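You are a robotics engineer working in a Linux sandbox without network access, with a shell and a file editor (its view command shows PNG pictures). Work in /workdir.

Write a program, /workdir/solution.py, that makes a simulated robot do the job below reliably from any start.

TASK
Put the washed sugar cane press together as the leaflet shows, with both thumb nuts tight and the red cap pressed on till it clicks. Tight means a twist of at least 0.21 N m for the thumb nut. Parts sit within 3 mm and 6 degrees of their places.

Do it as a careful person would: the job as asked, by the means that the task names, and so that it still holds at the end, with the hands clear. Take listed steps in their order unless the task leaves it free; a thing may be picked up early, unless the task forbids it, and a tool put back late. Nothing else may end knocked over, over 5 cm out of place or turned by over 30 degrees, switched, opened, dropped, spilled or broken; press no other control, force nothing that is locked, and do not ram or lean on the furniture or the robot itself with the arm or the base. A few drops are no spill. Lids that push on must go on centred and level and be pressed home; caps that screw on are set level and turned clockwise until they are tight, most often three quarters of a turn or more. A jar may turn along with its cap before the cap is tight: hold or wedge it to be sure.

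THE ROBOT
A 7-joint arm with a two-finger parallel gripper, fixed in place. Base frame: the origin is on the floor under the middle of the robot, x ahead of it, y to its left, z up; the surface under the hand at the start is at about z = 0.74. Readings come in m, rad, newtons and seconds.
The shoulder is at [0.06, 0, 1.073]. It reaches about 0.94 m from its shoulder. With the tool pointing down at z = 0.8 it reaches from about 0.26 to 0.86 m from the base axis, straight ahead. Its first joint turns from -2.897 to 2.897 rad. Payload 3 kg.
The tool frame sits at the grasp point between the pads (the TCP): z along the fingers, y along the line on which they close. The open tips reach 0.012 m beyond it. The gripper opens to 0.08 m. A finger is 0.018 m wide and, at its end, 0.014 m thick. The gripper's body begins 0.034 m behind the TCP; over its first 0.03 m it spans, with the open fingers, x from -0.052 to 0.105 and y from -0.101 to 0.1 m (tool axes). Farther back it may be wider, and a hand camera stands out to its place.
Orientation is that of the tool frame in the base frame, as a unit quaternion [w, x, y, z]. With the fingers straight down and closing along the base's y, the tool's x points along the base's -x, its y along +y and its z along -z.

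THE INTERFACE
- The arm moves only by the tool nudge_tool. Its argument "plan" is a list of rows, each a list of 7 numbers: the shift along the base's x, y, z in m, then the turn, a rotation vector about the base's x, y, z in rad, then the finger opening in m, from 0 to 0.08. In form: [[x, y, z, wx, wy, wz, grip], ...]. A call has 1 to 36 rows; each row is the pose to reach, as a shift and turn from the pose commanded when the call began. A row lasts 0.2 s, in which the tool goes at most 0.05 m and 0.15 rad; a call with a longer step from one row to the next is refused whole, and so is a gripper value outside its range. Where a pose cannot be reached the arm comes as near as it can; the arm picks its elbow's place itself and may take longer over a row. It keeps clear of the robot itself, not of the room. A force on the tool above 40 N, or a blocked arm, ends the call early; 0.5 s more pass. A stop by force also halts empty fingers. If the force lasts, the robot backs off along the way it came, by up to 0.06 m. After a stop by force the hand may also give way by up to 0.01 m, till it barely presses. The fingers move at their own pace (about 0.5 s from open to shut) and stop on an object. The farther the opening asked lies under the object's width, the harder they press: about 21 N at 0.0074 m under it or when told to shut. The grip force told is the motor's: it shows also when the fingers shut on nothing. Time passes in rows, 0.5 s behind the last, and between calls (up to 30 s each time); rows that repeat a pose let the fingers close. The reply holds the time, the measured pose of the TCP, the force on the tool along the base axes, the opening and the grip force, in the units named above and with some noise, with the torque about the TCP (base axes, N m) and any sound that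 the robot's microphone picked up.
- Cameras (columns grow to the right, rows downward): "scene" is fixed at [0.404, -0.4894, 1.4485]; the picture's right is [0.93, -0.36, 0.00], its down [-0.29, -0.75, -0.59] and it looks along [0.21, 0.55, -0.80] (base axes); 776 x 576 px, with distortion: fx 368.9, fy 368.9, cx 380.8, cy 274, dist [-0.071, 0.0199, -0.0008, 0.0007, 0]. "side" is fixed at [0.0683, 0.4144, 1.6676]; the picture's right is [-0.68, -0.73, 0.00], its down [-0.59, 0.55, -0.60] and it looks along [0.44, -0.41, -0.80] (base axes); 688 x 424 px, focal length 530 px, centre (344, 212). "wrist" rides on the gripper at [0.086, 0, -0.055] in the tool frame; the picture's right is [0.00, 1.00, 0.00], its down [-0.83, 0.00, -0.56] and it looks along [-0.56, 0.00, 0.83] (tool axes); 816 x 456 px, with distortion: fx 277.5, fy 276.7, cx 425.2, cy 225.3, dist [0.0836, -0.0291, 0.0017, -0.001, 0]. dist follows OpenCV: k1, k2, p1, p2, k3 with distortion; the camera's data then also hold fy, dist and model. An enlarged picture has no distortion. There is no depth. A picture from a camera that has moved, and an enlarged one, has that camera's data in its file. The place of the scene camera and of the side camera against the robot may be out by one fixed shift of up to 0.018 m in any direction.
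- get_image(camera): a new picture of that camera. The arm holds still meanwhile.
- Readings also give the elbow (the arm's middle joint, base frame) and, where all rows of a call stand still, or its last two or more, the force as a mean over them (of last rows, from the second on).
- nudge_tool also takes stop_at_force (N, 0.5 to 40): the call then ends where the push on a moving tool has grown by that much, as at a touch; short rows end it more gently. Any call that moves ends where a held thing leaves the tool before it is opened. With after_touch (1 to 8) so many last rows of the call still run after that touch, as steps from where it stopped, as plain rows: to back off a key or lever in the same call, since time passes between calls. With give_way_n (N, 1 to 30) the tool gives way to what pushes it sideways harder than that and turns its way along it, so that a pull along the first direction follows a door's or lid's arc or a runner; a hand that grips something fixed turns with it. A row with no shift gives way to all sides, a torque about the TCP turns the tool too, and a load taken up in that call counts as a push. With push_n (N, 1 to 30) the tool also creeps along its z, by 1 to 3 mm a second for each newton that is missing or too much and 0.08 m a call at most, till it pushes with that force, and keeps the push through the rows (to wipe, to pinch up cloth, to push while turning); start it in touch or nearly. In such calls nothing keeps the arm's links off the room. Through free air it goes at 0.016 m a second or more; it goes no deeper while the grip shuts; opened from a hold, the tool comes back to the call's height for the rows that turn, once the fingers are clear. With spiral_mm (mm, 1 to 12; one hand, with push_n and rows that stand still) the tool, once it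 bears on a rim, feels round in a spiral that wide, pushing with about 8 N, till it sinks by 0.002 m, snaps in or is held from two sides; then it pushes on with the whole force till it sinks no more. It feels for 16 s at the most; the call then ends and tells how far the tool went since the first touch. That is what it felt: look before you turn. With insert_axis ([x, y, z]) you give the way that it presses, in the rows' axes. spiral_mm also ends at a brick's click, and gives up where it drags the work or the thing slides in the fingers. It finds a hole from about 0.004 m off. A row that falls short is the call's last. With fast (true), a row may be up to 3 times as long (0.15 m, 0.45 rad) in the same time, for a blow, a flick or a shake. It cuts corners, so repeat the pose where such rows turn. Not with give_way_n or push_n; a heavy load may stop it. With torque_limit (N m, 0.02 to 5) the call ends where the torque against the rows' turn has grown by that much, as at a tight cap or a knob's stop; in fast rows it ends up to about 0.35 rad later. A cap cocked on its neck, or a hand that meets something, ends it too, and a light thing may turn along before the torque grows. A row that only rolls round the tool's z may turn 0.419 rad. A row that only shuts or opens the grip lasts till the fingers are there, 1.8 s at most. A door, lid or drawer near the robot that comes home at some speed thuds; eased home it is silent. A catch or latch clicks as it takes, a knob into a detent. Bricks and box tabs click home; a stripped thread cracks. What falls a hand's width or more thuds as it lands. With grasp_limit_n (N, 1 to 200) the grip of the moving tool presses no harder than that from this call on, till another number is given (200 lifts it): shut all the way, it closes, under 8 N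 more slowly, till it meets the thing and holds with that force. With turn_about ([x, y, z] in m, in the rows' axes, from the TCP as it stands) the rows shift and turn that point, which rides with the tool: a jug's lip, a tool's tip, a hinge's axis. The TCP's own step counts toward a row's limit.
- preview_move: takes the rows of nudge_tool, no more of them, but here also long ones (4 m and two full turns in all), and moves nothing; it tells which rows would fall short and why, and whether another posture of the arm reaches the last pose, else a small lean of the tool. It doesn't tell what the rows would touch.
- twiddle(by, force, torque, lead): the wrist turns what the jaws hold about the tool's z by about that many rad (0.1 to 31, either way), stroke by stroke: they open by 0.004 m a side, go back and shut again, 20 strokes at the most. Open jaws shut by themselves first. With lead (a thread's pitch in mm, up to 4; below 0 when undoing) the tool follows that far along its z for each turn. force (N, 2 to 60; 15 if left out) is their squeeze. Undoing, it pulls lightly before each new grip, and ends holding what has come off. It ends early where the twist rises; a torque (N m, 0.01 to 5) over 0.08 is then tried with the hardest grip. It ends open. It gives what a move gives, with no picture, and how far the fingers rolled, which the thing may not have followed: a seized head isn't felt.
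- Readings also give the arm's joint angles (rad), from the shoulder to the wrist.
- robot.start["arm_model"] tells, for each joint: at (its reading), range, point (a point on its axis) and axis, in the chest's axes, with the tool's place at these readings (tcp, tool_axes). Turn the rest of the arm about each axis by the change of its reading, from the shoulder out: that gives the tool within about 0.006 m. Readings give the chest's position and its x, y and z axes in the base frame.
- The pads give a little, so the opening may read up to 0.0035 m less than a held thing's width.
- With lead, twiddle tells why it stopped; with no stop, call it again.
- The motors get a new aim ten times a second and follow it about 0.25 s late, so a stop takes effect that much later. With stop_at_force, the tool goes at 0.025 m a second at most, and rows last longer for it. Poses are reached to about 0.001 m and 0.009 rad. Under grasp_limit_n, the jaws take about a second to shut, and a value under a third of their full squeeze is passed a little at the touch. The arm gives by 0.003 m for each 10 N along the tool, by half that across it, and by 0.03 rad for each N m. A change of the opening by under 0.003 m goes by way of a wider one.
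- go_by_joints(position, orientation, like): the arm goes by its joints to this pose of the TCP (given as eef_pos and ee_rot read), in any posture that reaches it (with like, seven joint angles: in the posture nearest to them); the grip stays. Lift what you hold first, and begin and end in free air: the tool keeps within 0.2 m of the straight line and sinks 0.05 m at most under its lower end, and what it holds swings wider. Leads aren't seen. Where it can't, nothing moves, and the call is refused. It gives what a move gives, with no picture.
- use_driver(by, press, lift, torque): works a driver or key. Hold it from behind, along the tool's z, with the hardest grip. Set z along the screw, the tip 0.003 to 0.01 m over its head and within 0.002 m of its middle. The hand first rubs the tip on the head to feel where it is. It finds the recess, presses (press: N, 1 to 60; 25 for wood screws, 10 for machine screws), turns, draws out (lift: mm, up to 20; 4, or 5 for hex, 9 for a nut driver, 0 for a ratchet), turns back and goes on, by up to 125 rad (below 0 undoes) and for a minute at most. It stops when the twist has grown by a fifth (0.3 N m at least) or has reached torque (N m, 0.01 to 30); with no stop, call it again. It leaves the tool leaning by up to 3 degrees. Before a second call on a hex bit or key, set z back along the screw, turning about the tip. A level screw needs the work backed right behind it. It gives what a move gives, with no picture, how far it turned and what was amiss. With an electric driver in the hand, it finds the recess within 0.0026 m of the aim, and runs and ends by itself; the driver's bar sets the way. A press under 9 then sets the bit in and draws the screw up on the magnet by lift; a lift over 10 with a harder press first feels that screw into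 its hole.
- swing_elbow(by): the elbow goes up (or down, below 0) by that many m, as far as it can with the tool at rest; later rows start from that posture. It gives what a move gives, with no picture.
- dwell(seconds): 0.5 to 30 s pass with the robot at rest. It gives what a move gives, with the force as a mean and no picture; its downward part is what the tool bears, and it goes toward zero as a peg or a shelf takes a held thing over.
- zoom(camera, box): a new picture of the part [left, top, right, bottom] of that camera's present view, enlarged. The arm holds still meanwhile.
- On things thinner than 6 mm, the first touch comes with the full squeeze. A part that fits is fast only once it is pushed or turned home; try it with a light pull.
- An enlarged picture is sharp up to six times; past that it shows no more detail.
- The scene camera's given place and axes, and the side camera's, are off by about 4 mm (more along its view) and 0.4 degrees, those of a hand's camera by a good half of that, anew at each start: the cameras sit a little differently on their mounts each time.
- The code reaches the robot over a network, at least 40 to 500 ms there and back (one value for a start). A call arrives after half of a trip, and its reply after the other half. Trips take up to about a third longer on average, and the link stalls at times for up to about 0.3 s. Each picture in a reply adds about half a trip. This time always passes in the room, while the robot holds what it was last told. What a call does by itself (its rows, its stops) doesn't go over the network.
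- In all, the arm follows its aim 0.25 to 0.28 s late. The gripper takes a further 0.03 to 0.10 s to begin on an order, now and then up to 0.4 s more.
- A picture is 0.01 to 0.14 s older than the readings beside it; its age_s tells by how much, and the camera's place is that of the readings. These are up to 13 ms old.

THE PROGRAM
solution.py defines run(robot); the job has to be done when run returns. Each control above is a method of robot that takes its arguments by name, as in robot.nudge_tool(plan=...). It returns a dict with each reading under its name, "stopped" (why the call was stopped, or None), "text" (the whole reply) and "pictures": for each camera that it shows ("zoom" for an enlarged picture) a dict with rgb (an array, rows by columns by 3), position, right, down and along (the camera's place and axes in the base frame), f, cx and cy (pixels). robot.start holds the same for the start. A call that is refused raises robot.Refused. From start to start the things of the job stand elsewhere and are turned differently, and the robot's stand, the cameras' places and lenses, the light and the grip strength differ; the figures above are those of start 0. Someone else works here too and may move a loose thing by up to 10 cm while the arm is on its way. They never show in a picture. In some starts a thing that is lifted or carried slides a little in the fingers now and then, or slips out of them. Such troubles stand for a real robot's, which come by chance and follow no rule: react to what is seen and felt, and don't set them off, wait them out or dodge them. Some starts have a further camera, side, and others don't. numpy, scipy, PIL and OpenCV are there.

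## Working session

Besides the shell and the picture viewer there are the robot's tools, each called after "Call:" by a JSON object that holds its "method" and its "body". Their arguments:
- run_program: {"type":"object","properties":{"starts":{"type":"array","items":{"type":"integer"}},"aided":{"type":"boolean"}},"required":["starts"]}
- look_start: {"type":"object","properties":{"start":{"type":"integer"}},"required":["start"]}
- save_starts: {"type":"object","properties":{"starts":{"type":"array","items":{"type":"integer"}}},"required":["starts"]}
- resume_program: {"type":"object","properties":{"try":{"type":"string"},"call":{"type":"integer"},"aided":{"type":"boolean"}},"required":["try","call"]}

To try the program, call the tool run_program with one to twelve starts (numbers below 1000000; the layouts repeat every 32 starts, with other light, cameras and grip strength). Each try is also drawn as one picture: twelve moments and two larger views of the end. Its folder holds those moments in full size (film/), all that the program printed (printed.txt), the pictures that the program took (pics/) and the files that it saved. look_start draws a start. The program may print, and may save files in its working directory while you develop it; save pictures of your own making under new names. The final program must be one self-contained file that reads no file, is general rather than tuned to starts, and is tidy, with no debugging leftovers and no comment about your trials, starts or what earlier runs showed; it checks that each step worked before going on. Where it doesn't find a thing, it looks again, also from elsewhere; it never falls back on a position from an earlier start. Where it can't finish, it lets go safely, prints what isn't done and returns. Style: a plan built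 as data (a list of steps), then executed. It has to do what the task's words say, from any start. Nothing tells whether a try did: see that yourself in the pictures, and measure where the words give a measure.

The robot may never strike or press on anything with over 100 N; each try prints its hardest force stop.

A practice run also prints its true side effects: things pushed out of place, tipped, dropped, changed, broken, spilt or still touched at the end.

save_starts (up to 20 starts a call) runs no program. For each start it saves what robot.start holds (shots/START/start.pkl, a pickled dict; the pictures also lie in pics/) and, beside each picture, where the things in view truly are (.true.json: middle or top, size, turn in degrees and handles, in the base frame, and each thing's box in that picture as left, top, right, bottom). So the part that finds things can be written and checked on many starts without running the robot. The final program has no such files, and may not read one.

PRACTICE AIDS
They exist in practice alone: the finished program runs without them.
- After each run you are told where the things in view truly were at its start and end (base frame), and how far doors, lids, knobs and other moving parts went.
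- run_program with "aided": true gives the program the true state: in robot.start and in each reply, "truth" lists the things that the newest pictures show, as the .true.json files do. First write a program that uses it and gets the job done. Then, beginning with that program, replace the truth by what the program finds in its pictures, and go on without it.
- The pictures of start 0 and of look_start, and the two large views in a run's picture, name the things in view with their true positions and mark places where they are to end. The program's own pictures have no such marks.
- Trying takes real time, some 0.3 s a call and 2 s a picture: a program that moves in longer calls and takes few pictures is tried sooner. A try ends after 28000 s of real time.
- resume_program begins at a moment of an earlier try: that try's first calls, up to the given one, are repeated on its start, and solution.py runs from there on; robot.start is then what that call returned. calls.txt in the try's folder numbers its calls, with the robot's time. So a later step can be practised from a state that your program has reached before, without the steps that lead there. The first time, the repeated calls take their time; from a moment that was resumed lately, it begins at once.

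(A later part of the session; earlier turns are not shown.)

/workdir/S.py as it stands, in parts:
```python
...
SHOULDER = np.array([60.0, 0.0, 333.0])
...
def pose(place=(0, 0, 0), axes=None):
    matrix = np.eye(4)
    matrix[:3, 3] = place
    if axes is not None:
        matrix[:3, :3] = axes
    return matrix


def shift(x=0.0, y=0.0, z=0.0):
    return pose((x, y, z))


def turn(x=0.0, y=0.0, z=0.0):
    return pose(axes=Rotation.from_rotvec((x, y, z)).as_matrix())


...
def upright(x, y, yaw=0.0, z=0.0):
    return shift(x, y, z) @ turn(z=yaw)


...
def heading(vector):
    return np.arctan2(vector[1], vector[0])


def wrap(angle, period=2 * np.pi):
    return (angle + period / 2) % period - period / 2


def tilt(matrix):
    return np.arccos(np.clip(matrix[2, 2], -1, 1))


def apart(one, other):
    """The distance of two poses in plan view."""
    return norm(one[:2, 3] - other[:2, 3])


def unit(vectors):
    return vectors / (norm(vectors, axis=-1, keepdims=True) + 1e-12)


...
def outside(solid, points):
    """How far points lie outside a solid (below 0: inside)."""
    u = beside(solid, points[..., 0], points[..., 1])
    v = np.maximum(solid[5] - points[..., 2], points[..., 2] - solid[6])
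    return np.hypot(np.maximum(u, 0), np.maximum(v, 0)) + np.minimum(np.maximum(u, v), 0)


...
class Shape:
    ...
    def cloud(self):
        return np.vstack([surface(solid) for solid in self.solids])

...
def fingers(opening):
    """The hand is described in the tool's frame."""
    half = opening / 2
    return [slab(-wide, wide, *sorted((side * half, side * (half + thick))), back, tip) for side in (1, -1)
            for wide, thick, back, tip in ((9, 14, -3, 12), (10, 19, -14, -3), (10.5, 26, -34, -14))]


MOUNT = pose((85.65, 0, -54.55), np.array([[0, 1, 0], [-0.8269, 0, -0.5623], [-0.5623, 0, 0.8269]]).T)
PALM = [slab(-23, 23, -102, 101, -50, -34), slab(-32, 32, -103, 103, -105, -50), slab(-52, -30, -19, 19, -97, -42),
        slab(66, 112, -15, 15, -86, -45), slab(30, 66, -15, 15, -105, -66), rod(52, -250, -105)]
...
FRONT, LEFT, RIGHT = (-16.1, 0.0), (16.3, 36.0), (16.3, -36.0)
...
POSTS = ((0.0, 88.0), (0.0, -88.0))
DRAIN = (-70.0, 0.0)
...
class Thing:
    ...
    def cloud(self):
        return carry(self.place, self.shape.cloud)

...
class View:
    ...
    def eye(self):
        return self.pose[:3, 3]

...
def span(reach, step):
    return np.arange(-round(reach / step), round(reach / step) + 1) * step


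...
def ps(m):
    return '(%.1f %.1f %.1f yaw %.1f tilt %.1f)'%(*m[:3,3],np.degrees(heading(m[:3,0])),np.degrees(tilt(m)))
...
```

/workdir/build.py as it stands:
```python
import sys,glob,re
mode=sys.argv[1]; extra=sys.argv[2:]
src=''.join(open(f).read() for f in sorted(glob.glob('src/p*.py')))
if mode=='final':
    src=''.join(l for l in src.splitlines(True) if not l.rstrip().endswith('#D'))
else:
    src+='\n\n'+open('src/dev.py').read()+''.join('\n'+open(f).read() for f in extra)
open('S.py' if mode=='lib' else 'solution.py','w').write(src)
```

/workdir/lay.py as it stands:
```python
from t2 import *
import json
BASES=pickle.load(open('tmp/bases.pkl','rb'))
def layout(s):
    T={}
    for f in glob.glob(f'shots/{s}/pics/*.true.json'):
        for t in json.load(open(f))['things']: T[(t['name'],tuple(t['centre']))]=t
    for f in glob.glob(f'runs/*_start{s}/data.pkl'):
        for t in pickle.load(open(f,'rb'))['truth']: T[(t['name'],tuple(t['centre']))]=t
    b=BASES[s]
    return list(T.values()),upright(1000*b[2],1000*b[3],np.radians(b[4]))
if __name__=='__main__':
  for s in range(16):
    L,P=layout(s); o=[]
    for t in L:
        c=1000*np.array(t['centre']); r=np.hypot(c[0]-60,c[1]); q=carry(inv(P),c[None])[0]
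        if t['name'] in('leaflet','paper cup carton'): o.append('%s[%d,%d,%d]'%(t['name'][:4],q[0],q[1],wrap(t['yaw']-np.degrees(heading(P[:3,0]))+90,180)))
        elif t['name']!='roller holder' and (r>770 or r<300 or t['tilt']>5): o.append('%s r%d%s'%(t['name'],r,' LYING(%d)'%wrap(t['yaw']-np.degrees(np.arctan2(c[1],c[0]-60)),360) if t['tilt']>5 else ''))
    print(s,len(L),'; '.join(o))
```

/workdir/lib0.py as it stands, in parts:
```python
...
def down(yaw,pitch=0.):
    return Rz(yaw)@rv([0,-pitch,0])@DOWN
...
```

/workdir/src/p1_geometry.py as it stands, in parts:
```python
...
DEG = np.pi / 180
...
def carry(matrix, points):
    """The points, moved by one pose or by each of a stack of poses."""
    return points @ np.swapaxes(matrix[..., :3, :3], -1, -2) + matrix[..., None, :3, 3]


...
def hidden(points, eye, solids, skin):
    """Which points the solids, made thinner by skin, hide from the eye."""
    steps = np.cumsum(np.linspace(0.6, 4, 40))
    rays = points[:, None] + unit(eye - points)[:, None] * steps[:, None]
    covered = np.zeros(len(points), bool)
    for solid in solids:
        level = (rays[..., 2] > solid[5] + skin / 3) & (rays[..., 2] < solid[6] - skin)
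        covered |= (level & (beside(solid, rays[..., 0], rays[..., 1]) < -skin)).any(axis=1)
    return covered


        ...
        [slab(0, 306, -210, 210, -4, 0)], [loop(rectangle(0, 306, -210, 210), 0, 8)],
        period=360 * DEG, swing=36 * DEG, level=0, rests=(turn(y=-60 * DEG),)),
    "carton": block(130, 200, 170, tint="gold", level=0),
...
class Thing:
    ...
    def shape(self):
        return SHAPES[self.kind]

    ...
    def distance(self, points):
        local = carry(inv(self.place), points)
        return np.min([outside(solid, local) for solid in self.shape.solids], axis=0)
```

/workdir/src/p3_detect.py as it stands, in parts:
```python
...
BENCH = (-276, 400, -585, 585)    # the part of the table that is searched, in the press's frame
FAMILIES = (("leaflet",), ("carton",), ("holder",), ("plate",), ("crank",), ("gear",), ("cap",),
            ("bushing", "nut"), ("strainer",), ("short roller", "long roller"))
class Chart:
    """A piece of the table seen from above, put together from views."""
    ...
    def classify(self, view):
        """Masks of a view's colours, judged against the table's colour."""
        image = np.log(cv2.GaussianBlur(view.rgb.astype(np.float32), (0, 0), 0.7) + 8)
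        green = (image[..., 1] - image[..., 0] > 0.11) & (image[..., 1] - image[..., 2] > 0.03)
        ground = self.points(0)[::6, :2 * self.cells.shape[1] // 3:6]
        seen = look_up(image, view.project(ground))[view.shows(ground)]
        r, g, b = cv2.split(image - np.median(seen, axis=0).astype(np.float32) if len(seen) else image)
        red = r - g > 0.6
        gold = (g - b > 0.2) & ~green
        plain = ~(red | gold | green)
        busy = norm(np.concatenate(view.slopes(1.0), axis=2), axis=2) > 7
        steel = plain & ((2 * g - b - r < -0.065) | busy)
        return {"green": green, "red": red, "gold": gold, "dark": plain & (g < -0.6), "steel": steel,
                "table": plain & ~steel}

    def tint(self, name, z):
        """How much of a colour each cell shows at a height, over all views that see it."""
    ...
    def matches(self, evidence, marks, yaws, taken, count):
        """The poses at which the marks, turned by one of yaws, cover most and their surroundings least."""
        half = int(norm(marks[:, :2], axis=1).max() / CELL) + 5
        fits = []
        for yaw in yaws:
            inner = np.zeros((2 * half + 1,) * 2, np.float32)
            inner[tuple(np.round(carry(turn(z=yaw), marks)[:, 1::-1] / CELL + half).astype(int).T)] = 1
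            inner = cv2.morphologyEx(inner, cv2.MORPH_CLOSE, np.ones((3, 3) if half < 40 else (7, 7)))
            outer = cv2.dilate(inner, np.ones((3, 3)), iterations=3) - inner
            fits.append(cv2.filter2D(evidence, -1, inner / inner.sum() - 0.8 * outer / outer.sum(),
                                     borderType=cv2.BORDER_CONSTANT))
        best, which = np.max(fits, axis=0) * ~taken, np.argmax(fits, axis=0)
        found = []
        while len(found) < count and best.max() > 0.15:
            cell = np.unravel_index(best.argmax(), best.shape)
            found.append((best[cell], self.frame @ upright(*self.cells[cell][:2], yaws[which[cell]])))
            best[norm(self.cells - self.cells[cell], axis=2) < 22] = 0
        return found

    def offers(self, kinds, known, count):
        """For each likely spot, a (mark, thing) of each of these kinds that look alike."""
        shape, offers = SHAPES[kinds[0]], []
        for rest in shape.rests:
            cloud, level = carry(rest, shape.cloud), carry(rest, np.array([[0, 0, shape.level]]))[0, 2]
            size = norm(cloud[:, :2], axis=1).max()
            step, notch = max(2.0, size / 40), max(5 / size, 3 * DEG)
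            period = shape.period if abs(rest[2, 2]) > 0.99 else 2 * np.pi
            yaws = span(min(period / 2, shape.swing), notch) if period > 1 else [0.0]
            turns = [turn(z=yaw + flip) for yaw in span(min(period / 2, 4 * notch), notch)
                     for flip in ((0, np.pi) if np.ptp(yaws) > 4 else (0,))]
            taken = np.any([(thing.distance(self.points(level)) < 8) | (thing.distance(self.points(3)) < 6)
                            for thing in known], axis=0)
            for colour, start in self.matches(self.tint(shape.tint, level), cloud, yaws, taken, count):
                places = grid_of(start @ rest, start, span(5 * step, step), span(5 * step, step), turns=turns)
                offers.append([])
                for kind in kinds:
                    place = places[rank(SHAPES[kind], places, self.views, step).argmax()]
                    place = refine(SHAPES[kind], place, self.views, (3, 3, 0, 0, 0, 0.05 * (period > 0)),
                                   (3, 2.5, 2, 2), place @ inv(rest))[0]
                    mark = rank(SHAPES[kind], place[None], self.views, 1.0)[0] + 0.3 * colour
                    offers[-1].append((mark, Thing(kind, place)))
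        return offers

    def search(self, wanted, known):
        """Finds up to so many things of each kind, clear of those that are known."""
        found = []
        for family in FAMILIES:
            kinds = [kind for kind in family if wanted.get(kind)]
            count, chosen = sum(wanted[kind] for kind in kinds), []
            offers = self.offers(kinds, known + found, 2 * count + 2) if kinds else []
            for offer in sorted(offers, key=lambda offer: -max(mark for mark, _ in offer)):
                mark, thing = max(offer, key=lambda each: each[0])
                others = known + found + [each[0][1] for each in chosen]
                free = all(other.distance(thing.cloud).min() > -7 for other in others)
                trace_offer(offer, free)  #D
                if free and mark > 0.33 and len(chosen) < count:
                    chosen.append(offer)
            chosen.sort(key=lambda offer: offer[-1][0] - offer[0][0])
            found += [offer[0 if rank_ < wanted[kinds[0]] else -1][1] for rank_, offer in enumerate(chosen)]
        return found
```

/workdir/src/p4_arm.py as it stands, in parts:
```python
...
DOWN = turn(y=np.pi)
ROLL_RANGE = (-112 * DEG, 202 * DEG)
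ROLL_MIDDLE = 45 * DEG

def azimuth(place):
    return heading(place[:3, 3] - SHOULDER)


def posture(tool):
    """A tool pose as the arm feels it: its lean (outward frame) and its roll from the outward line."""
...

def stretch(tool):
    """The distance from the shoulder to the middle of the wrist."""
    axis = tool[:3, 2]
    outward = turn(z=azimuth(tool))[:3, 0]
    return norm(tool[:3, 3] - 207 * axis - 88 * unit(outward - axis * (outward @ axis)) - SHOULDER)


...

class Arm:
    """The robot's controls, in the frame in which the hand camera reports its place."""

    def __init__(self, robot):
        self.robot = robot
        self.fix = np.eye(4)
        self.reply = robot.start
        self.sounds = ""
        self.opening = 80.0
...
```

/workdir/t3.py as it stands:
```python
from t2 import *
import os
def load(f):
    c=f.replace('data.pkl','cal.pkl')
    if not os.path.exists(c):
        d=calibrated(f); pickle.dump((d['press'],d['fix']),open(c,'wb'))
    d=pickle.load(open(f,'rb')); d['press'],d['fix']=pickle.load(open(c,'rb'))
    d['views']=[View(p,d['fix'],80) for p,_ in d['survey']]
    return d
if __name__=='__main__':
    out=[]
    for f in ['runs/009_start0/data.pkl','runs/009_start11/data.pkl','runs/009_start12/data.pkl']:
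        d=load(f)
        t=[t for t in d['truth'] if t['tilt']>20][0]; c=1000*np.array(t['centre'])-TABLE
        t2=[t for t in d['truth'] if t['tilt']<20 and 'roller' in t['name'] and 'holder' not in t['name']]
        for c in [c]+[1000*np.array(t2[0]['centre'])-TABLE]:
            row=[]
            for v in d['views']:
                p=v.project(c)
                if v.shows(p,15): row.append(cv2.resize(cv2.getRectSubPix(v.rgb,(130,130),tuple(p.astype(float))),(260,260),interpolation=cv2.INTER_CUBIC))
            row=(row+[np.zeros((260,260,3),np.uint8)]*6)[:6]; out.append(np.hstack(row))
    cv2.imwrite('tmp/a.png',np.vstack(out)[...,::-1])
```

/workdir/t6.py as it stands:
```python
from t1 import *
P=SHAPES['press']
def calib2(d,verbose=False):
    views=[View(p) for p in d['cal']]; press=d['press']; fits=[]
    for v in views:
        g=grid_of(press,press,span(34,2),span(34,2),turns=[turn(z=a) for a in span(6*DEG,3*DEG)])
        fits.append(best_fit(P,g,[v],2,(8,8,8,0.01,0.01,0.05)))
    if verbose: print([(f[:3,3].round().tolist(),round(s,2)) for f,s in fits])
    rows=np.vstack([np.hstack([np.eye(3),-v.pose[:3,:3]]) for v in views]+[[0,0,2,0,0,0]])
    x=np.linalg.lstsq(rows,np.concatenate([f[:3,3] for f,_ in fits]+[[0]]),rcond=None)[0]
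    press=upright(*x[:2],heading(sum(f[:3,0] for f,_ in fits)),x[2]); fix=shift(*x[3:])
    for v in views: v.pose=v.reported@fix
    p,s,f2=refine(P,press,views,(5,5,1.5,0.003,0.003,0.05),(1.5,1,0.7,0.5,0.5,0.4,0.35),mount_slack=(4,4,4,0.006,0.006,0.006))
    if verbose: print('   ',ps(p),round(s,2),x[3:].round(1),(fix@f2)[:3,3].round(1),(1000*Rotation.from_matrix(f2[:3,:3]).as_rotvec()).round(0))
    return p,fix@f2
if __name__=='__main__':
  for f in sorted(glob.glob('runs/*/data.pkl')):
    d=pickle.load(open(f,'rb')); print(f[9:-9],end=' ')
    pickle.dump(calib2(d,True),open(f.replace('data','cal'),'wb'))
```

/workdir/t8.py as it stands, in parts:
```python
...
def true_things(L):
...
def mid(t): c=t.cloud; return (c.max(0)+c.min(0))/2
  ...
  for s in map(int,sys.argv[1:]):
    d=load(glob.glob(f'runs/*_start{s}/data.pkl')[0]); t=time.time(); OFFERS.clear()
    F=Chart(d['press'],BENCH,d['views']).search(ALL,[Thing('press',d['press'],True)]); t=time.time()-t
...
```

```bash
cd /workdir && python3 - <<'E'
s=open('src/p3_detect.py').read()
s=s.replace('"table": plain & ~steel}','"any": steel | ~plain}')
s=s.replace("cloud, yaws, taken, count):\n                places","cloud, yaws, taken,\n                                              count + (2 if period > 4 else 6 if period else 12)):\n                places")
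s=s.replace("2 * count + 2) if kinds","count) if kinds")
open('src/p3_detect.py','w').write(s)
s=open('src/p1_geometry.py').read()
s=s.replace("swing=36 * DEG, level=0",'swing=36 * DEG, tint="any", level=0')
open('src/p1_geometry.py','w').write(s)
E
python3 build.py lib; cat > t9.py <<'E'
from t8 import *
for s in (0,2,7,12,14):
    d=load(glob.glob(f'runs/*_start{s}/data.pkl')[0]); C=Chart(d['press'],BENCH,d['views']); TT=true_things(d['truth'])
    T=[t for t in TT if t.kind=='leaflet'][0]; sh=T.shape; I=inv(d['press'])
    m=C.matches(C.tint('any',0),carry(sh.rests[0],sh.cloud),span(.6,.05),np.zeros(C.cells.shape[:2],bool),2)
    print(s,ps(I@T.place@inv(sh.rests[0])),[(round(float(c),2),ps(I@p)) for c,p in m],[(round(float(o[0][0]),2),ps(I@o[0][1].place)) for o in C.offers(['leaflet'],[Thing('press',d['press'])],0)])
E
python3 t9.py
```

```text
0 (183.8 -86.9 -0.4 yaw 5.4 tilt 0.1) [(0.63, '(243.0 -375.0 -0.0 yaw 0.0 tilt 0.0)'), (0.62, '(243.0 -402.0 -0.0 yaw 0.0 tilt 0.0)')] [(0.55, '(269.7 -369.0 -0.0 yaw -2.5 tilt 60.0)'), (0.55, '(269.7 -368.9 0.0 yaw -2.5 tilt 60.0)')]
2 (186.0 -95.2 -0.6 yaw 4.0 tilt 0.1) [(0.6, '(246.0 -375.0 -0.0 yaw 0.0 tilt 0.0)'), (0.57, '(246.0 -411.0 0.0 yaw 0.0 tilt 0.0)')] [(0.52, '(266.7 -407.3 -0.0 yaw -5.7 tilt 60.0)'), (0.51, '(266.2 -410.4 -0.0 yaw -8.5 tilt 60.0)')]
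7 (191.8 15.3 -0.5 yaw 3.4 tilt 0.1) [(0.54, '(243.0 -375.0 0.0 yaw -0.0 tilt 0.0)'), (0.53, '(243.0 -444.0 0.0 yaw -0.0 tilt 0.0)')] [(0.56, '(266.0 -411.1 0.0 yaw -3.1 tilt 60.0)'), (0.55, '(263.3 -476.2 0.0 yaw -3.2 tilt 60.0)')]
12 (172.2 -101.2 -0.8 yaw 10.9 tilt 0.1) [(0.62, '(243.0 -375.0 -0.0 yaw -0.0 tilt 0.0)'), (0.6, '(243.0 -411.0 -0.0 yaw -0.0 tilt 0.0)')] [(0.55, '(234.9 -386.0 0.0 yaw 12.1 tilt 60.0)'), (0.59, '(240.3 -409.2 0.0 yaw 12.2 tilt 60.0)')]
14 (197.2 67.3 -0.5 yaw -0.1 tilt 0.2) [(0.53, '(243.0 -381.0 -0.0 yaw 0.0 tilt 0.0)'), (0.52, '(243.0 -405.0 0.0 yaw 0.0 tilt 0.0)')] [(0.57, '(274.8 -355.8 -0.0 yaw -5.0 tilt 60.0)'), (0.54, '(266.0 -438.3 -0.0 yaw -5.7 tilt 60.0)')]
```

```bash
cd /workdir && sed -i 's/cv2.BORDER_CONSTANT/cv2.BORDER_REPLICATE/; s/FAMILIES = (("leaflet",), ("carton",),/FAMILIES = (("carton",), ("leaflet",),/' src/p3_detect.py && python3 build.py lib; (python3 t8.py 0 1 2 3 5 7 > tmp/o1 &  python3 t8.py 9 10 11 12 14 15 >tmp/o2; wait; cat tmp/o1 tmp/o2)
```

```text
0 t18 MISSING leaflet | junk [(0.68, 'plate'), (0.78, 'holder')]
1 t13 MISSING leaflet | junk [(0.59, 'strainer'), (0.76, 'cap')]
2 t18 MISSING leaflet | junk [(0.72, 'plate'), (1.0, 'holder')]
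3 t16  | junk [(0.72, 'plate'), (0.84, 'holder')]
5 t18  | junk [(0.72, 'plate'), (0.72, 'plate')]
7 t18 strainer e4.3 y-0 m[0.93]; short roller e2.5 y-0 m[0.55, 0.5]; short roller e1.9 y0 m[0.52, 0.48]; MISSING leaflet; carton e6.3 y0 m[0.84] | junk [(0.71, 'plate'), (0.72, 'plate')]
9 t17 MISSING leaflet | junk [(0.69, 'plate'), (0.9, 'holder')]
10 t18 short roller e0.7 y-0 m[0.49, 0.47]; MISSING leaflet | junk [(0.72, 'plate'), (0.77, 'holder')]
11 t18 short roller e1.8 y1 m[0.49, 0.46]; leaflet e3.7 y-1 m[0.95] | junk [(0.75, 'strainer'), (0.82, 'holder')]
12 t18 long roller e10.4 y1 m[0.4, 0.38]; MISSING leaflet | junk [(0.66, 'plate'), (0.7, 'plate')]
14 t19 short roller e0.8 y-0 m[0.57, 0.52]; MISSING leaflet | junk [(0.69, 'plate'), (0.83, 'holder')]
15 t19 short roller e1.1 y180 m[0.45, 0.4]; MISSING leaflet | junk [(0.72, 'plate'), (0.73, 'plate')]
```

```bash
cd /workdir && python3 - <<'E'
s=open('src/p3_detect.py').read()
s=s.replace("fits.append(cv2.filter2D(evidence, -1,","fits.append(cv2.filter2D(evidence * ~taken, -1,")
open('src/p3_detect.py','w').write(s)
E
python3 build.py lib; (python3 t8.py 0 1 2 3 5 7 > tmp/o1 &  python3 t8.py 9 10 11 12 14 15 >tmp/o2; wait; cat tmp/o1 tmp/o2)
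```

```text
0 t18 leaflet e23.0 y0 m[0.5] | junk [(0.68, 'plate'), (0.78, 'holder')]
1 t14 leaflet e5.9 y0 m[0.86] | junk [(0.59, 'strainer'), (0.76, 'cap')]
2 t18  | junk [(0.71, 'plate'), (1.0, 'holder')]
3 t17  | junk [(0.72, 'plate'), (0.84, 'holder')]
5 t16 leaflet e4.1 y0 m[0.98] | junk [(0.72, 'plate'), (0.73, 'plate')]
7 t16 strainer e4.3 y-0 m[0.93]; short roller e2.5 y-0 m[0.55, 0.5]; short roller e1.9 y0 m[0.52, 0.48]; leaflet e432.0 y-4 m[0.35]; carton e6.3 y0 m[0.84] | junk [(0.64, 'plate'), (0.66, 'plate')]
9 t17 leaflet e4.3 y-0 m[0.83] | junk [(0.69, 'plate'), (0.9, 'holder')]
10 t19 short roller e0.9 y0 m[0.52, 0.49] | junk [(0.72, 'plate'), (0.77, 'holder')]
11 t18 short roller e191.4 y-59 m[0.81, 0.74]; long roller e962.9 y-0 m[0.33, 0.37]; leaflet e3.7 y-1 m[0.95] | junk [(0.75, 'strainer'), (0.82, 'holder')]
12 t17 long roller e10.4 y1 m[0.4, 0.38] | junk [(0.66, 'plate'), (0.7, 'plate')]
14 t17 short roller e0.8 y-0 m[0.57, 0.52]; leaflet e6.5 y-0 m[0.82] | junk [(0.69, 'plate'), (0.83, 'holder')]
15 t18 short roller e1.1 y180 m[0.45, 0.4]; leaflet e8.1 y0 m[0.79] | junk [(0.72, 'plate'), (0.73, 'plate')]
```

```bash
cd /workdir && python3 - <<'E'
s=open('src/p3_detect.py').read()
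s=s.replace("evidence * ~taken, -1","evidence, -1")
s=s.replace("            size = norm(cloud[:, :2], axis=1).max()\n","            cloud = cloud[abs(cloud[:, 2] - level) < 45]\n            size = norm(cloud[:, :2], axis=1).max()\n")
s=s.replace("count + (2 if period > 4 else 6 if period else 12)","count + (2 if size > 90 else 10)")
s=s.replace("span(5 * step, step), span(5 * step, step)","span(5 * step, step), span(size / 6 + 3 * step, step)")
open('src/p3_detect.py','w').write(s)
E
python3 build.py lib; (python3 t8.py 0 1 2 3 5 7 > tmp/o1 &  python3 t8.py 9 10 11 12 14 15 >tmp/o2; wait; cat tmp/o1 tmp/o2); python3 -m cProfile -s cumtime t8.py 0 | head -30 | cut -c1-130
```

```text
0 t25 MISSING leaflet | junk [(1.01, 'plate'), (1.02, 'plate')]
1 t19 leaflet e263.6 y-5 m[0.43] | junk [(1.11, 'plate'), (1.12, 'plate')]
2 t26 MISSING leaflet | junk [(1.08, 'plate'), (1.09, 'plate')]
3 t25 MISSING leaflet | junk [(1.1, 'plate'), (1.1, 'plate')]
5 t26 leaflet e3.7 y0 m[1.02] | junk [(1.11, 'plate'), (1.11, 'plate')]
7 t26 strainer e4.3 y-0 m[0.93]; short roller e2.5 y-0 m[0.55, 0.5]; short roller e1.9 y0 m[0.52, 0.48]; MISSING leaflet | junk [(1.08, 'plate'), (1.08, 'plate')]
9 t23 leaflet e4.1 y-0 m[0.81] | junk [(1.12, 'plate'), (1.13, 'plate')]
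10 t26 short roller e0.7 y-0 m[0.49, 0.47] | junk [(1.11, 'plate'), (1.11, 'plate')]
11 t28 short roller e1.8 y1 m[0.49, 0.46]; leaflet e3.6 y-1 m[0.93]; carton e3.8 y-0 m[0.99] | junk [(0.97, 'plate'), (0.98, 'plate')]
12 t25 long roller e4.4 y1 m[0.55, 0.58] | junk [(1.09, 'plate'), (1.1, 'plate')]
14 t25 short roller e0.8 y-0 m[0.57, 0.52]; MISSING leaflet | junk [(1.09, 'plate'), (1.1, 'plate')]
15 t27 leaflet e4.1 y-0 m[0.84] | junk [(1.12, 'plate'), (1.12, 'plate')]
0 t28 MISSING leaflet | junk [(1.01, 'plate'), (1.02, 'plate')]
         8264478 function calls (8249246 primitive calls) in 28.103 seconds

   Ordered by: cumulative time

   ncalls  tottime  percall  cumtime  percall filename:lineno(function)
    399/1    0.004    0.000   28.104   28.104 {built-in method builtins.exec}
        1    0.001    0.001   28.104   28.104 t8.py:1(<module>)
        1    0.001    0.001   27.471   27.471 S.py:584(search)
       10    0.012    0.001   27.363    2.736 S.py:558(offers)
      244    0.326    0.001   17.454    0.072 S.py:404(rank)
    10992    0.108    0.000   12.805    0.001 S.py:393(sighted)
    10992    0.529    0.000   11.431    0.001 S.py:189(outline)
    10992    2.674    0.000    8.033    0.001 S.py:156(hidden)
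    31871    6.034    0.000    6.699    0.000 S.py:336(project)
      122    0.154    0.001    6.251    0.051 S.py:424(refine)
    37101    4.769    0.000    4.986    0.000 S.py:128(beside)
    60910    0.558    0.000    2.317    0.000 S.py:83(line)
       11    0.065    0.006    2.054    0.187 S.py:539(matches)
    36854    1.632    0.000    1.695    0.000 S.py:51(carry)
      473    1.545    0.003    1.545    0.003 {filter2D}
   236251    0.586    0.000    1.406    0.000 _linalg.py:2623(norm)
   162848    1.350    0.000    1.350    0.000 {method 'reduce' of 'numpy.ufunc' objects}
    20614    1.164    0.000    1.164    0.000 {remap}
    15572    0.081    0.000    1.151    0.000 S.py:308(look_up)
       57    0.003    0.000    1.068    0.019 __init__.py:1(<module>)
      993    0.005    0.000    0.936    0.001 S.py:301(distance)
    11000    0.041    0.000    0.909    0.000 S.py:348(shows)
     6909    0.098    0.000    0.897    0.000 S.py:355(across)
     2521    0.273    0.000    0.861    0.000 S.py:377(nearest_edges)
```

```bash
cd /workdir && python3 - <<'E'
s=open('src/p3_detect.py').read()
s=s.replace("axis=2) < 22] = 0","axis=2) < max(22, half)] = 0")
s=s.replace("other.distance(thing.cloud).min() > -7","(other.distance(thing.cloud) < 1).mean() < 0.12")
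s=s.replace(''', "steel": steel,
                "any": steel | ~plain}''',', "steel": steel}')
open('src/p3_detect.py','w').write(s)
s=open('src/p1_geometry.py').read()
s=s.replace(' tint="any",','')
s=s.replace('''    steps = np.cumsum(np.linspace(0.6, 4, 40))''','''    steps = np.cumsum(np.linspace(0.8, 6, 24))''')
open('src/p1_geometry.py','w').write(s)
E
python3 build.py lib; (python3 t8.py 0 1 2 3 5 7 > tmp/o1 &  python3 t8.py 9 10 11 12 14 15 >tmp/o2; wait; cat tmp/o1 tmp/o2)
```

```text
0 t23  | junk [(0.3, 'crank'), (0.31, 'short roller')]
1 t17 leaflet e4.0 y0 m[0.88] | junk [(0.4, 'strainer'), (0.75, 'cap')]
2 t23 leaflet e4.2 y-1 m[0.83] | junk [(0.3, 'short roller'), (0.33, 'crank')]
3 t22  | junk [(0.31, 'short roller'), (0.32, 'short roller')]
5 t24 leaflet e3.7 y0 m[1.03] | junk [(0.34, 'short roller'), (0.37, 'strainer')]
7 t24 strainer e4.3 y-0 m[0.93]; short roller e2.5 y-0 m[0.55, 0.5]; short roller e1.9 y0 m[0.52, 0.48]; leaflet e4.5 y-1 m[0.82]; carton e4.0 y6 m[0.66] | junk [(0.31, 'short roller'), (0.33, 'crank')]
9 t21 leaflet e4.1 y-0 m[0.82] | junk [(0.33, 'short roller'), (0.37, 'short roller')]
10 t22 short roller e0.7 y-0 m[0.49, 0.47] | junk [(0.31, 'short roller'), (0.33, 'short roller')]
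11 t25 short roller e2.1 y1 m[0.48, 0.45]; leaflet e3.6 y-1 m[0.93]; carton e3.7 y-0 m[0.99] | junk [(0.33, 'short roller'), (0.35, 'strainer')]
12 t23 long roller e4.4 y1 m[0.55, 0.57] | junk [(0.33, 'short roller'), (0.35, 'strainer')]
14 t24 short roller e0.8 y-0 m[0.57, 0.52]; leaflet e6.8 y-0 m[0.81] | junk [(0.31, 'short roller'), (0.33, 'short roller')]
15 t26 leaflet e4.1 y-0 m[0.84] | junk [(0.44, 'bushing'), (0.45, 'strainer')]
```

```bash
cd /workdir
cat > src/p5_plan.py <<'E'


# ---------------------------------------------------------------- planning motions

CRUISE = 146.0    # the grasp point's height at which empty fingers pass over all loose parts
MARGIN = 18.0     # kept round the hand and its load on the way


@dataclass
class Grip:
    tool: np.ndarray          # the tool's pose in the part's frame
    width: float
    opening: float
    cost: float


def above(place, height):
    return shift(z=height) @ place


def hover(tool):
    return above(tool, max(CRUISE - tool[2, 3], 60))


def limbs(tool):
    """Points along the wrist and the forearm."""
    middle = wrist(tool)
    along, length = unit(middle - SHOULDER), min(norm(middle - SHOULDER), 719)
    part = (327 ** 2 - 393 ** 2 + length ** 2) / (2 * length)
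    elbow = SHOULDER + part * along + np.sqrt(max(327 ** 2 - part ** 2, 0)) * unit((0, 0, 1) - along * along[2])
    return np.vstack([np.linspace(tool[:3, 3] - 207 * tool[:3, 2], middle, 3), np.linspace(middle, elbow, 8)])


class Room:
    """The things that the hand has to keep clear of."""

    def __init__(self, things):
        self.things = things
        self.cloud = np.vstack([thing.cloud for thing in things])
        self.tall = self.cloud[self.cloud[:, 2] > 30][::3]

    def without(self, thing):
        return Room([other for other in self.things if other is not thing])

    def near(self, solids, place):
        """How near these solids, set at a place, come to any thing."""
        points = carry(inv(place), self.cloud[abs(self.cloud - place[:3, 3]).max(axis=1) < 220])
        return min(outside(solid, points).min(initial=50) for solid in solids)

    def clearance(self, tool, opening):
        joints = limbs(tool)
        arm = min(norm(self.tall[:, None] - joints, axis=2).min(), joints[:, 2].min()) - 62
        return min(self.near(PALM + fingers(opening), tool), arm)

    def admits(self, tool, opening):
        """The clearance of a hand that comes straight down to a pose; below 0 if it cannot."""
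        if tilt(tool @ DOWN) > 52 * DEG or lowest(fingers(opening), tool) < 1 or lowest(PALM, tool) < 4 \
                or not all(reachable(above(tool, height)) for height in (0, 60, 120)):
            return -1.0
        room = self.clearance(tool, opening)
        return room if room < 0 else min(room, *(self.clearance(above(tool, up), opening) for up in (12, 30)))

    def route(self, start, end, opening, load=None, floor=0.0):
        """Poses from start to end that rise no more than needed. load is (shape, pose in the tool)."""
        def spare(tool):
            room = min(self.clearance(tool, opening), lowest(PALM + fingers(opening), tool) + 6)
            if load:
                solids, place = load[0].solids, tool @ load[1]
                room = min(room, self.near(solids, place), carry(place, load[0].cloud)[:, 2].min() + 6)
            return min(room - MARGIN, tool[2, 3] - floor)

        path = [start] + between(start, end)
        for index, tool in enumerate(path):
            while tool[2, 3] < 450 and (lack := -spare(tool)) > 0:
                tool = above(tool, max(lack, 6))
            path[index] = tool
        heights, steps = np.array([tool[2, 3] for tool in path]), np.arange(len(path))
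        heights = (heights - 22 * np.maximum(abs(steps - steps[:, None]) - 1, 0)).max(axis=1)
        path = [within_reach(above(tool, height - tool[2, 3])) for tool, height in zip(path, heights)]
        return [path[0], *path, path[-1], end, end]

    def grips(self, thing, leans):
        """The ways to grip a thing where it lies, the likeliest first; leans count from its own axis."""
        shape, choices = thing.shape, []
        for height, width in shape.stations if len(leans) > 1 else shape.stations[:1]:
            for lean in leans:
                sag = 12 * abs(np.cos(lean)) + 9 * abs(np.sin(lean)) - 12
                for spin in shape.spins:
                    grip = shift(z=height + sag * (height < 30)) @ turn(z=spin * DEG) @ turn(y=-lean) @ DOWN
                    tool = thing.place @ grip
                    slant, askew = tilt(tool @ DOWN), abs(tool[2, 1])
                    if slant < 52 * DEG and askew < 0.45 and reachable(tool):
                        cost = slant / (15 * DEG) + 8 * askew + awkward(tool) + abs(grip[2, 0] * 0)
                        choices.append((cost, grip, width))
        others, itself, found = self.without(thing), Room([thing]), []
        for cost, grip, width in sorted(choices, key=lambda choice: choice[0]):
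            if len(found) > 5 and cost > sorted(each.cost for each in found)[5]:
                break
            for play in (18, 8):
                tool, opening = thing.place @ grip, min(width + play, 80)
                if itself.near(PALM + fingers(opening), tool) > 1.5 and (room := others.admits(tool, opening)) > 2:
                    found.append(Grip(grip, width, opening, cost + 14 / room + 10 / play))
        return sorted(found, key=lambda grip: grip.cost)

    def best_place(self, places, grip, opening):
        """Of the places for a part, the one that a hand with this grip serves best, or None."""
        rooms = [(self.admits(place @ grip, opening), place) for place in places]
        costs = [(20 / room + awkward(place @ grip), place) for room, place in rooms if room > 1]
        return min(costs, key=lambda each: each[0], default=(0, None))[1]

    def parking(self, thing, grip, rest, spots, suits):
        """A free place on the table where a thing can be left by this grip and that suits the next one."""
        others = self.without(thing)
        size = norm(carry(rest, thing.shape.cloud)[:, :2], axis=1).max()
        free = np.min([other.distance(spots + (0, 0, z)) for other in others.things for z in (5, 50)], axis=0) - size
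        costs = norm(spots - thing.place[:3, 3], axis=1) + 6 * np.maximum(45 - free, 0)
        for index in [index for index in np.argsort(costs) if free[index] > -0.4 * size][:60:3]:
            places = [upright(*spots[index][:2], yaw) @ rest for yaw in np.arange(0, 360, 20) * DEG]
            places.sort(key=lambda place: awkward(place @ grip.tool))
            for place in places:
                if others.near(thing.shape.solids, place) > 14 and others.admits(place @ grip.tool, grip.opening) > 8:
                    moved = Thing(thing.kind, place)
                    if suits(Room([*others.things, moved]), moved):
                        return place
        return None
E
python3 - <<'E'
s=open('/workdir/src/p4_arm.py').read()
a=s.index('def stretch(');b=s.index('class Arm')
s=s[:a]+'''def wrist(tool):
    axis, outward = tool[:3, 2], turn(z=azimuth(tool))[:3, 0]
    return tool[:3, 3] - 207 * axis - 88 * unit(outward - axis * (outward @ axis))


def stretch(tool):
    return norm(wrist(tool) - SHOULDER)


def reachable(tool):
    lean, roll = posture(tool)
    return 228 < stretch(tool) < 711 and abs(roll - ROLL_MIDDLE) < ROLL_SWING - 0.5 * abs(lean[0])


def awkward(tool):
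    """A cost that grows toward the limits of the wrist's roll and of the arm's reach."""
    return ((posture(tool)[1] - ROLL_MIDDLE) / ROLL_SWING) ** 4 + (max(stretch(tool) - 690, 0) / 12) ** 2


def within_reach(tool):
    excess = stretch(tool) - np.clip(stretch(tool), 228, 711)
    return pose(-excess * unit(wrist(tool) - SHOULDER) * (1, 1, 0)) @ tool


def lowest(solids, place):
    """The height of the lowest corner of these solids."""
    x, y, long, wide, radius, bottom, top = np.array(solids).T
    up = place[2, :3]
    return place[2, 3] + np.min(x * up[0] + y * up[1] - long * abs(up[0]) - wide * abs(up[1])
                                - radius * norm(up[:2]) + np.minimum(bottom * up[2], top * up[2]))


def between(start, end):
    """Poses from start to end, a row apart, that roll the way the wrist allows and keep off the stand."""
    (lean0, roll0), (lean1, roll1) = posture(start), posture(end)
    swing = abs(roll1 - roll0 + wrap(azimuth(end) - azimuth(start))) + norm(lean1 - lean0)
    count = int(max(norm(end[:3, 3] - start[:3, 3]) / 32, swing / 0.125)) + 1
    nearest = min(320, *(norm((each[:3, 3] - SHOULDER)[:2]) for each in (start, end)))
    poses = []
    for share in np.arange(1, count + 1) / count:
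        place = start[:3, 3] + share * (end[:3, 3] - start[:3, 3])
        outward = (place - SHOULDER)[:2]
        place[:2] = SHOULDER[:2] + unit(outward) * max(norm(outward), nearest)
        poses.append(pose(place) @ turn(z=heading(outward)) @ turn(*(lean0 + share * (lean1 - lean0)))
                     @ turn(z=roll0 + share * (roll1 - roll0)) @ DOWN)
    return poses


def viewpoint(target, facing, slant, distance):
    """The tool's pose at which the camera looks at a target, by slant from straight down."""
    aim = turn(z=facing) @ turn(y=-slant) @ DOWN
    tool = turn(z=facing) @ turn(y=26 * DEG - slant) @ DOWN
    return pose(target - distance * aim[:3, 2] - tool[:3, :3] @ MOUNT[:3, 3]) @ tool


'''+s[b:]
s=s.replace("ROLL_RANGE = (-112 * DEG, 202 * DEG)\nROLL_MIDDLE = 45 * DEG","ROLL_MIDDLE, ROLL_SWING = 45 * DEG, 159 * DEG")
open('/workdir/src/p4_arm.py','w').write(s)
E
sed -i 's/ + abs(grip\[2, 0\] \* 0)//' src/p5_plan.py
cat >> src/p5_plan.py <<'E'


STRAIGHT = (0.0,)
SLANTED = np.arange(-50, 51, 5) * DEG
ANY_LEAN = np.arange(-180, 180, 10) * DEG


def direct(room, thing, seats):
    """A grip from straight above that also serves one of the seats, or None."""
    others = room.without(thing)
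    for grip in room.grips(thing, STRAIGHT) if tilt(thing.place) < 10 * DEG else ():
        if others.best_place(seats, grip.tool, grip.width + 8) is not None:
            return grip
    return None


def detour(room, thing, seats, spots):
    """A grip, and a place to leave the thing at that brings it nearer to a direct grip, or None."""
    def upright_again(room, thing):
        return room.grips(thing, SLANTED)

    for grip in upright_again(room, thing)[:4]:
        place = room.parking(thing, grip, np.eye(4), spots, lambda *moved: direct(*moved, seats))
        if place is not None:
            return grip, place
    for grip in room.grips(thing, ANY_LEAN)[:4] if tilt(thing.place) > 60 * DEG else ():
        axis = thing.place[:3, 2]
        rest = thing.shape.rests[1] @ turn(z=-heading(thing.place[2, :2] * -1))
        place = room.parking(thing, grip, rest, spots, upright_again)
        if place is not None:
            return grip, place
    return None
E
sed -i '/axis = thing.place\[:3, 2\]/d; s/heading(thing.place\[2, :2\] \* -1)/heading(-thing.place[2, :2])/' src/p5_plan.py
python3 build.py lib; cat > t10.py <<'E'
from t8 import *
ORDER=[('strainer',DRAIN,42),('bushing',FRONT,44),('bushing',LEFT,44),('bushing',RIGHT,44),('short roller',LEFT,47.5),('short roller',RIGHT,47.5),('long roller',FRONT,47.5),('plate',(0,0),124),('nut',POSTS[0],133),('nut',POSTS[1],133),('gear',FRONT,133),('gear',LEFT,133),('gear',RIGHT,133),('crank',FRONT,147),('cap',FRONT,161)]
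def sim(TT,press,name):
    things=[Thing('press',press,True)]+TT; o=[]; t0=time.time()
    x,y=np.meshgrid(np.arange(-210,170,20.),np.arange(-500,501,20.)); spots=carry(press,np.column_stack([x.ravel(),y.ravel(),0*x.ravel()]))
    r=norm((spots-SHOULDER)[:,:2],axis=1); spots=spots[(r>400)&(r<700)]
    for kind,at,z in ORDER:
        yaws=[0] if kind=='plate' else np.arange(0,360,60 if kind in('gear','crank') else 10)*DEG
        seats=[press@upright(*at,a,z) for a in yaws]
        th=min((t for t in things if t.kind==kind and not t.fixed),key=lambda t:apart(t.place,press),default=None)
        if th is None: o.append('no '+kind); continue
        for _ in range(3):
            t=time.time(); room=Room(things); g=direct(room,th,seats)
            if g: break
            w=detour(room,th,seats,spots)
            if not w: o.append('%s STUCK r%d %s'%(kind,norm((th.place[:3,3]-SHOULDER)[:2]),carry(inv(press),mid(th)[None])[0,:2].round())); break
            l,r=posture(th.place@w[0].tool); l2,r2=posture(w[1]@w[0].tool)
            o.append('%s r%d lean%d,%d>%d,%d c%.0f t%.0f'%(kind,norm((th.place[:3,3]-SHOULDER)[:2]),*np.degrees(l[:2]),*np.degrees(l2[:2]),w[0].cost,time.time()-t)); th.place=w[1]
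        if g and g.cost>5: o.append('%s tight %.1f'%(kind,g.cost))
        th.place=room.without(th).best_place(seats,g.tool,g.width+8) if g else seats[0]; th.fixed=True
    print(name,'t%.0f'%(time.time()-t0),'; '.join(o),flush=True)
if __name__=='__main__':
  for s in map(int,sys.argv[1:]):
    d=load(glob.glob(f'runs/*_start{s}/data.pkl')[0])
    sim(true_things(d['truth']),d['press'],s)
E
export OMP_NUM_THREADS=1; (timeout 500 python3 t10.py 0 1 2 3 5 7 > tmp/o1 2>&1 & timeout 500 python3 t10.py 9 10 11 12 14 15 >tmp/o2 2>&1; wait; cat tmp/o1 tmp/o2)
```

```text
(no output)
```

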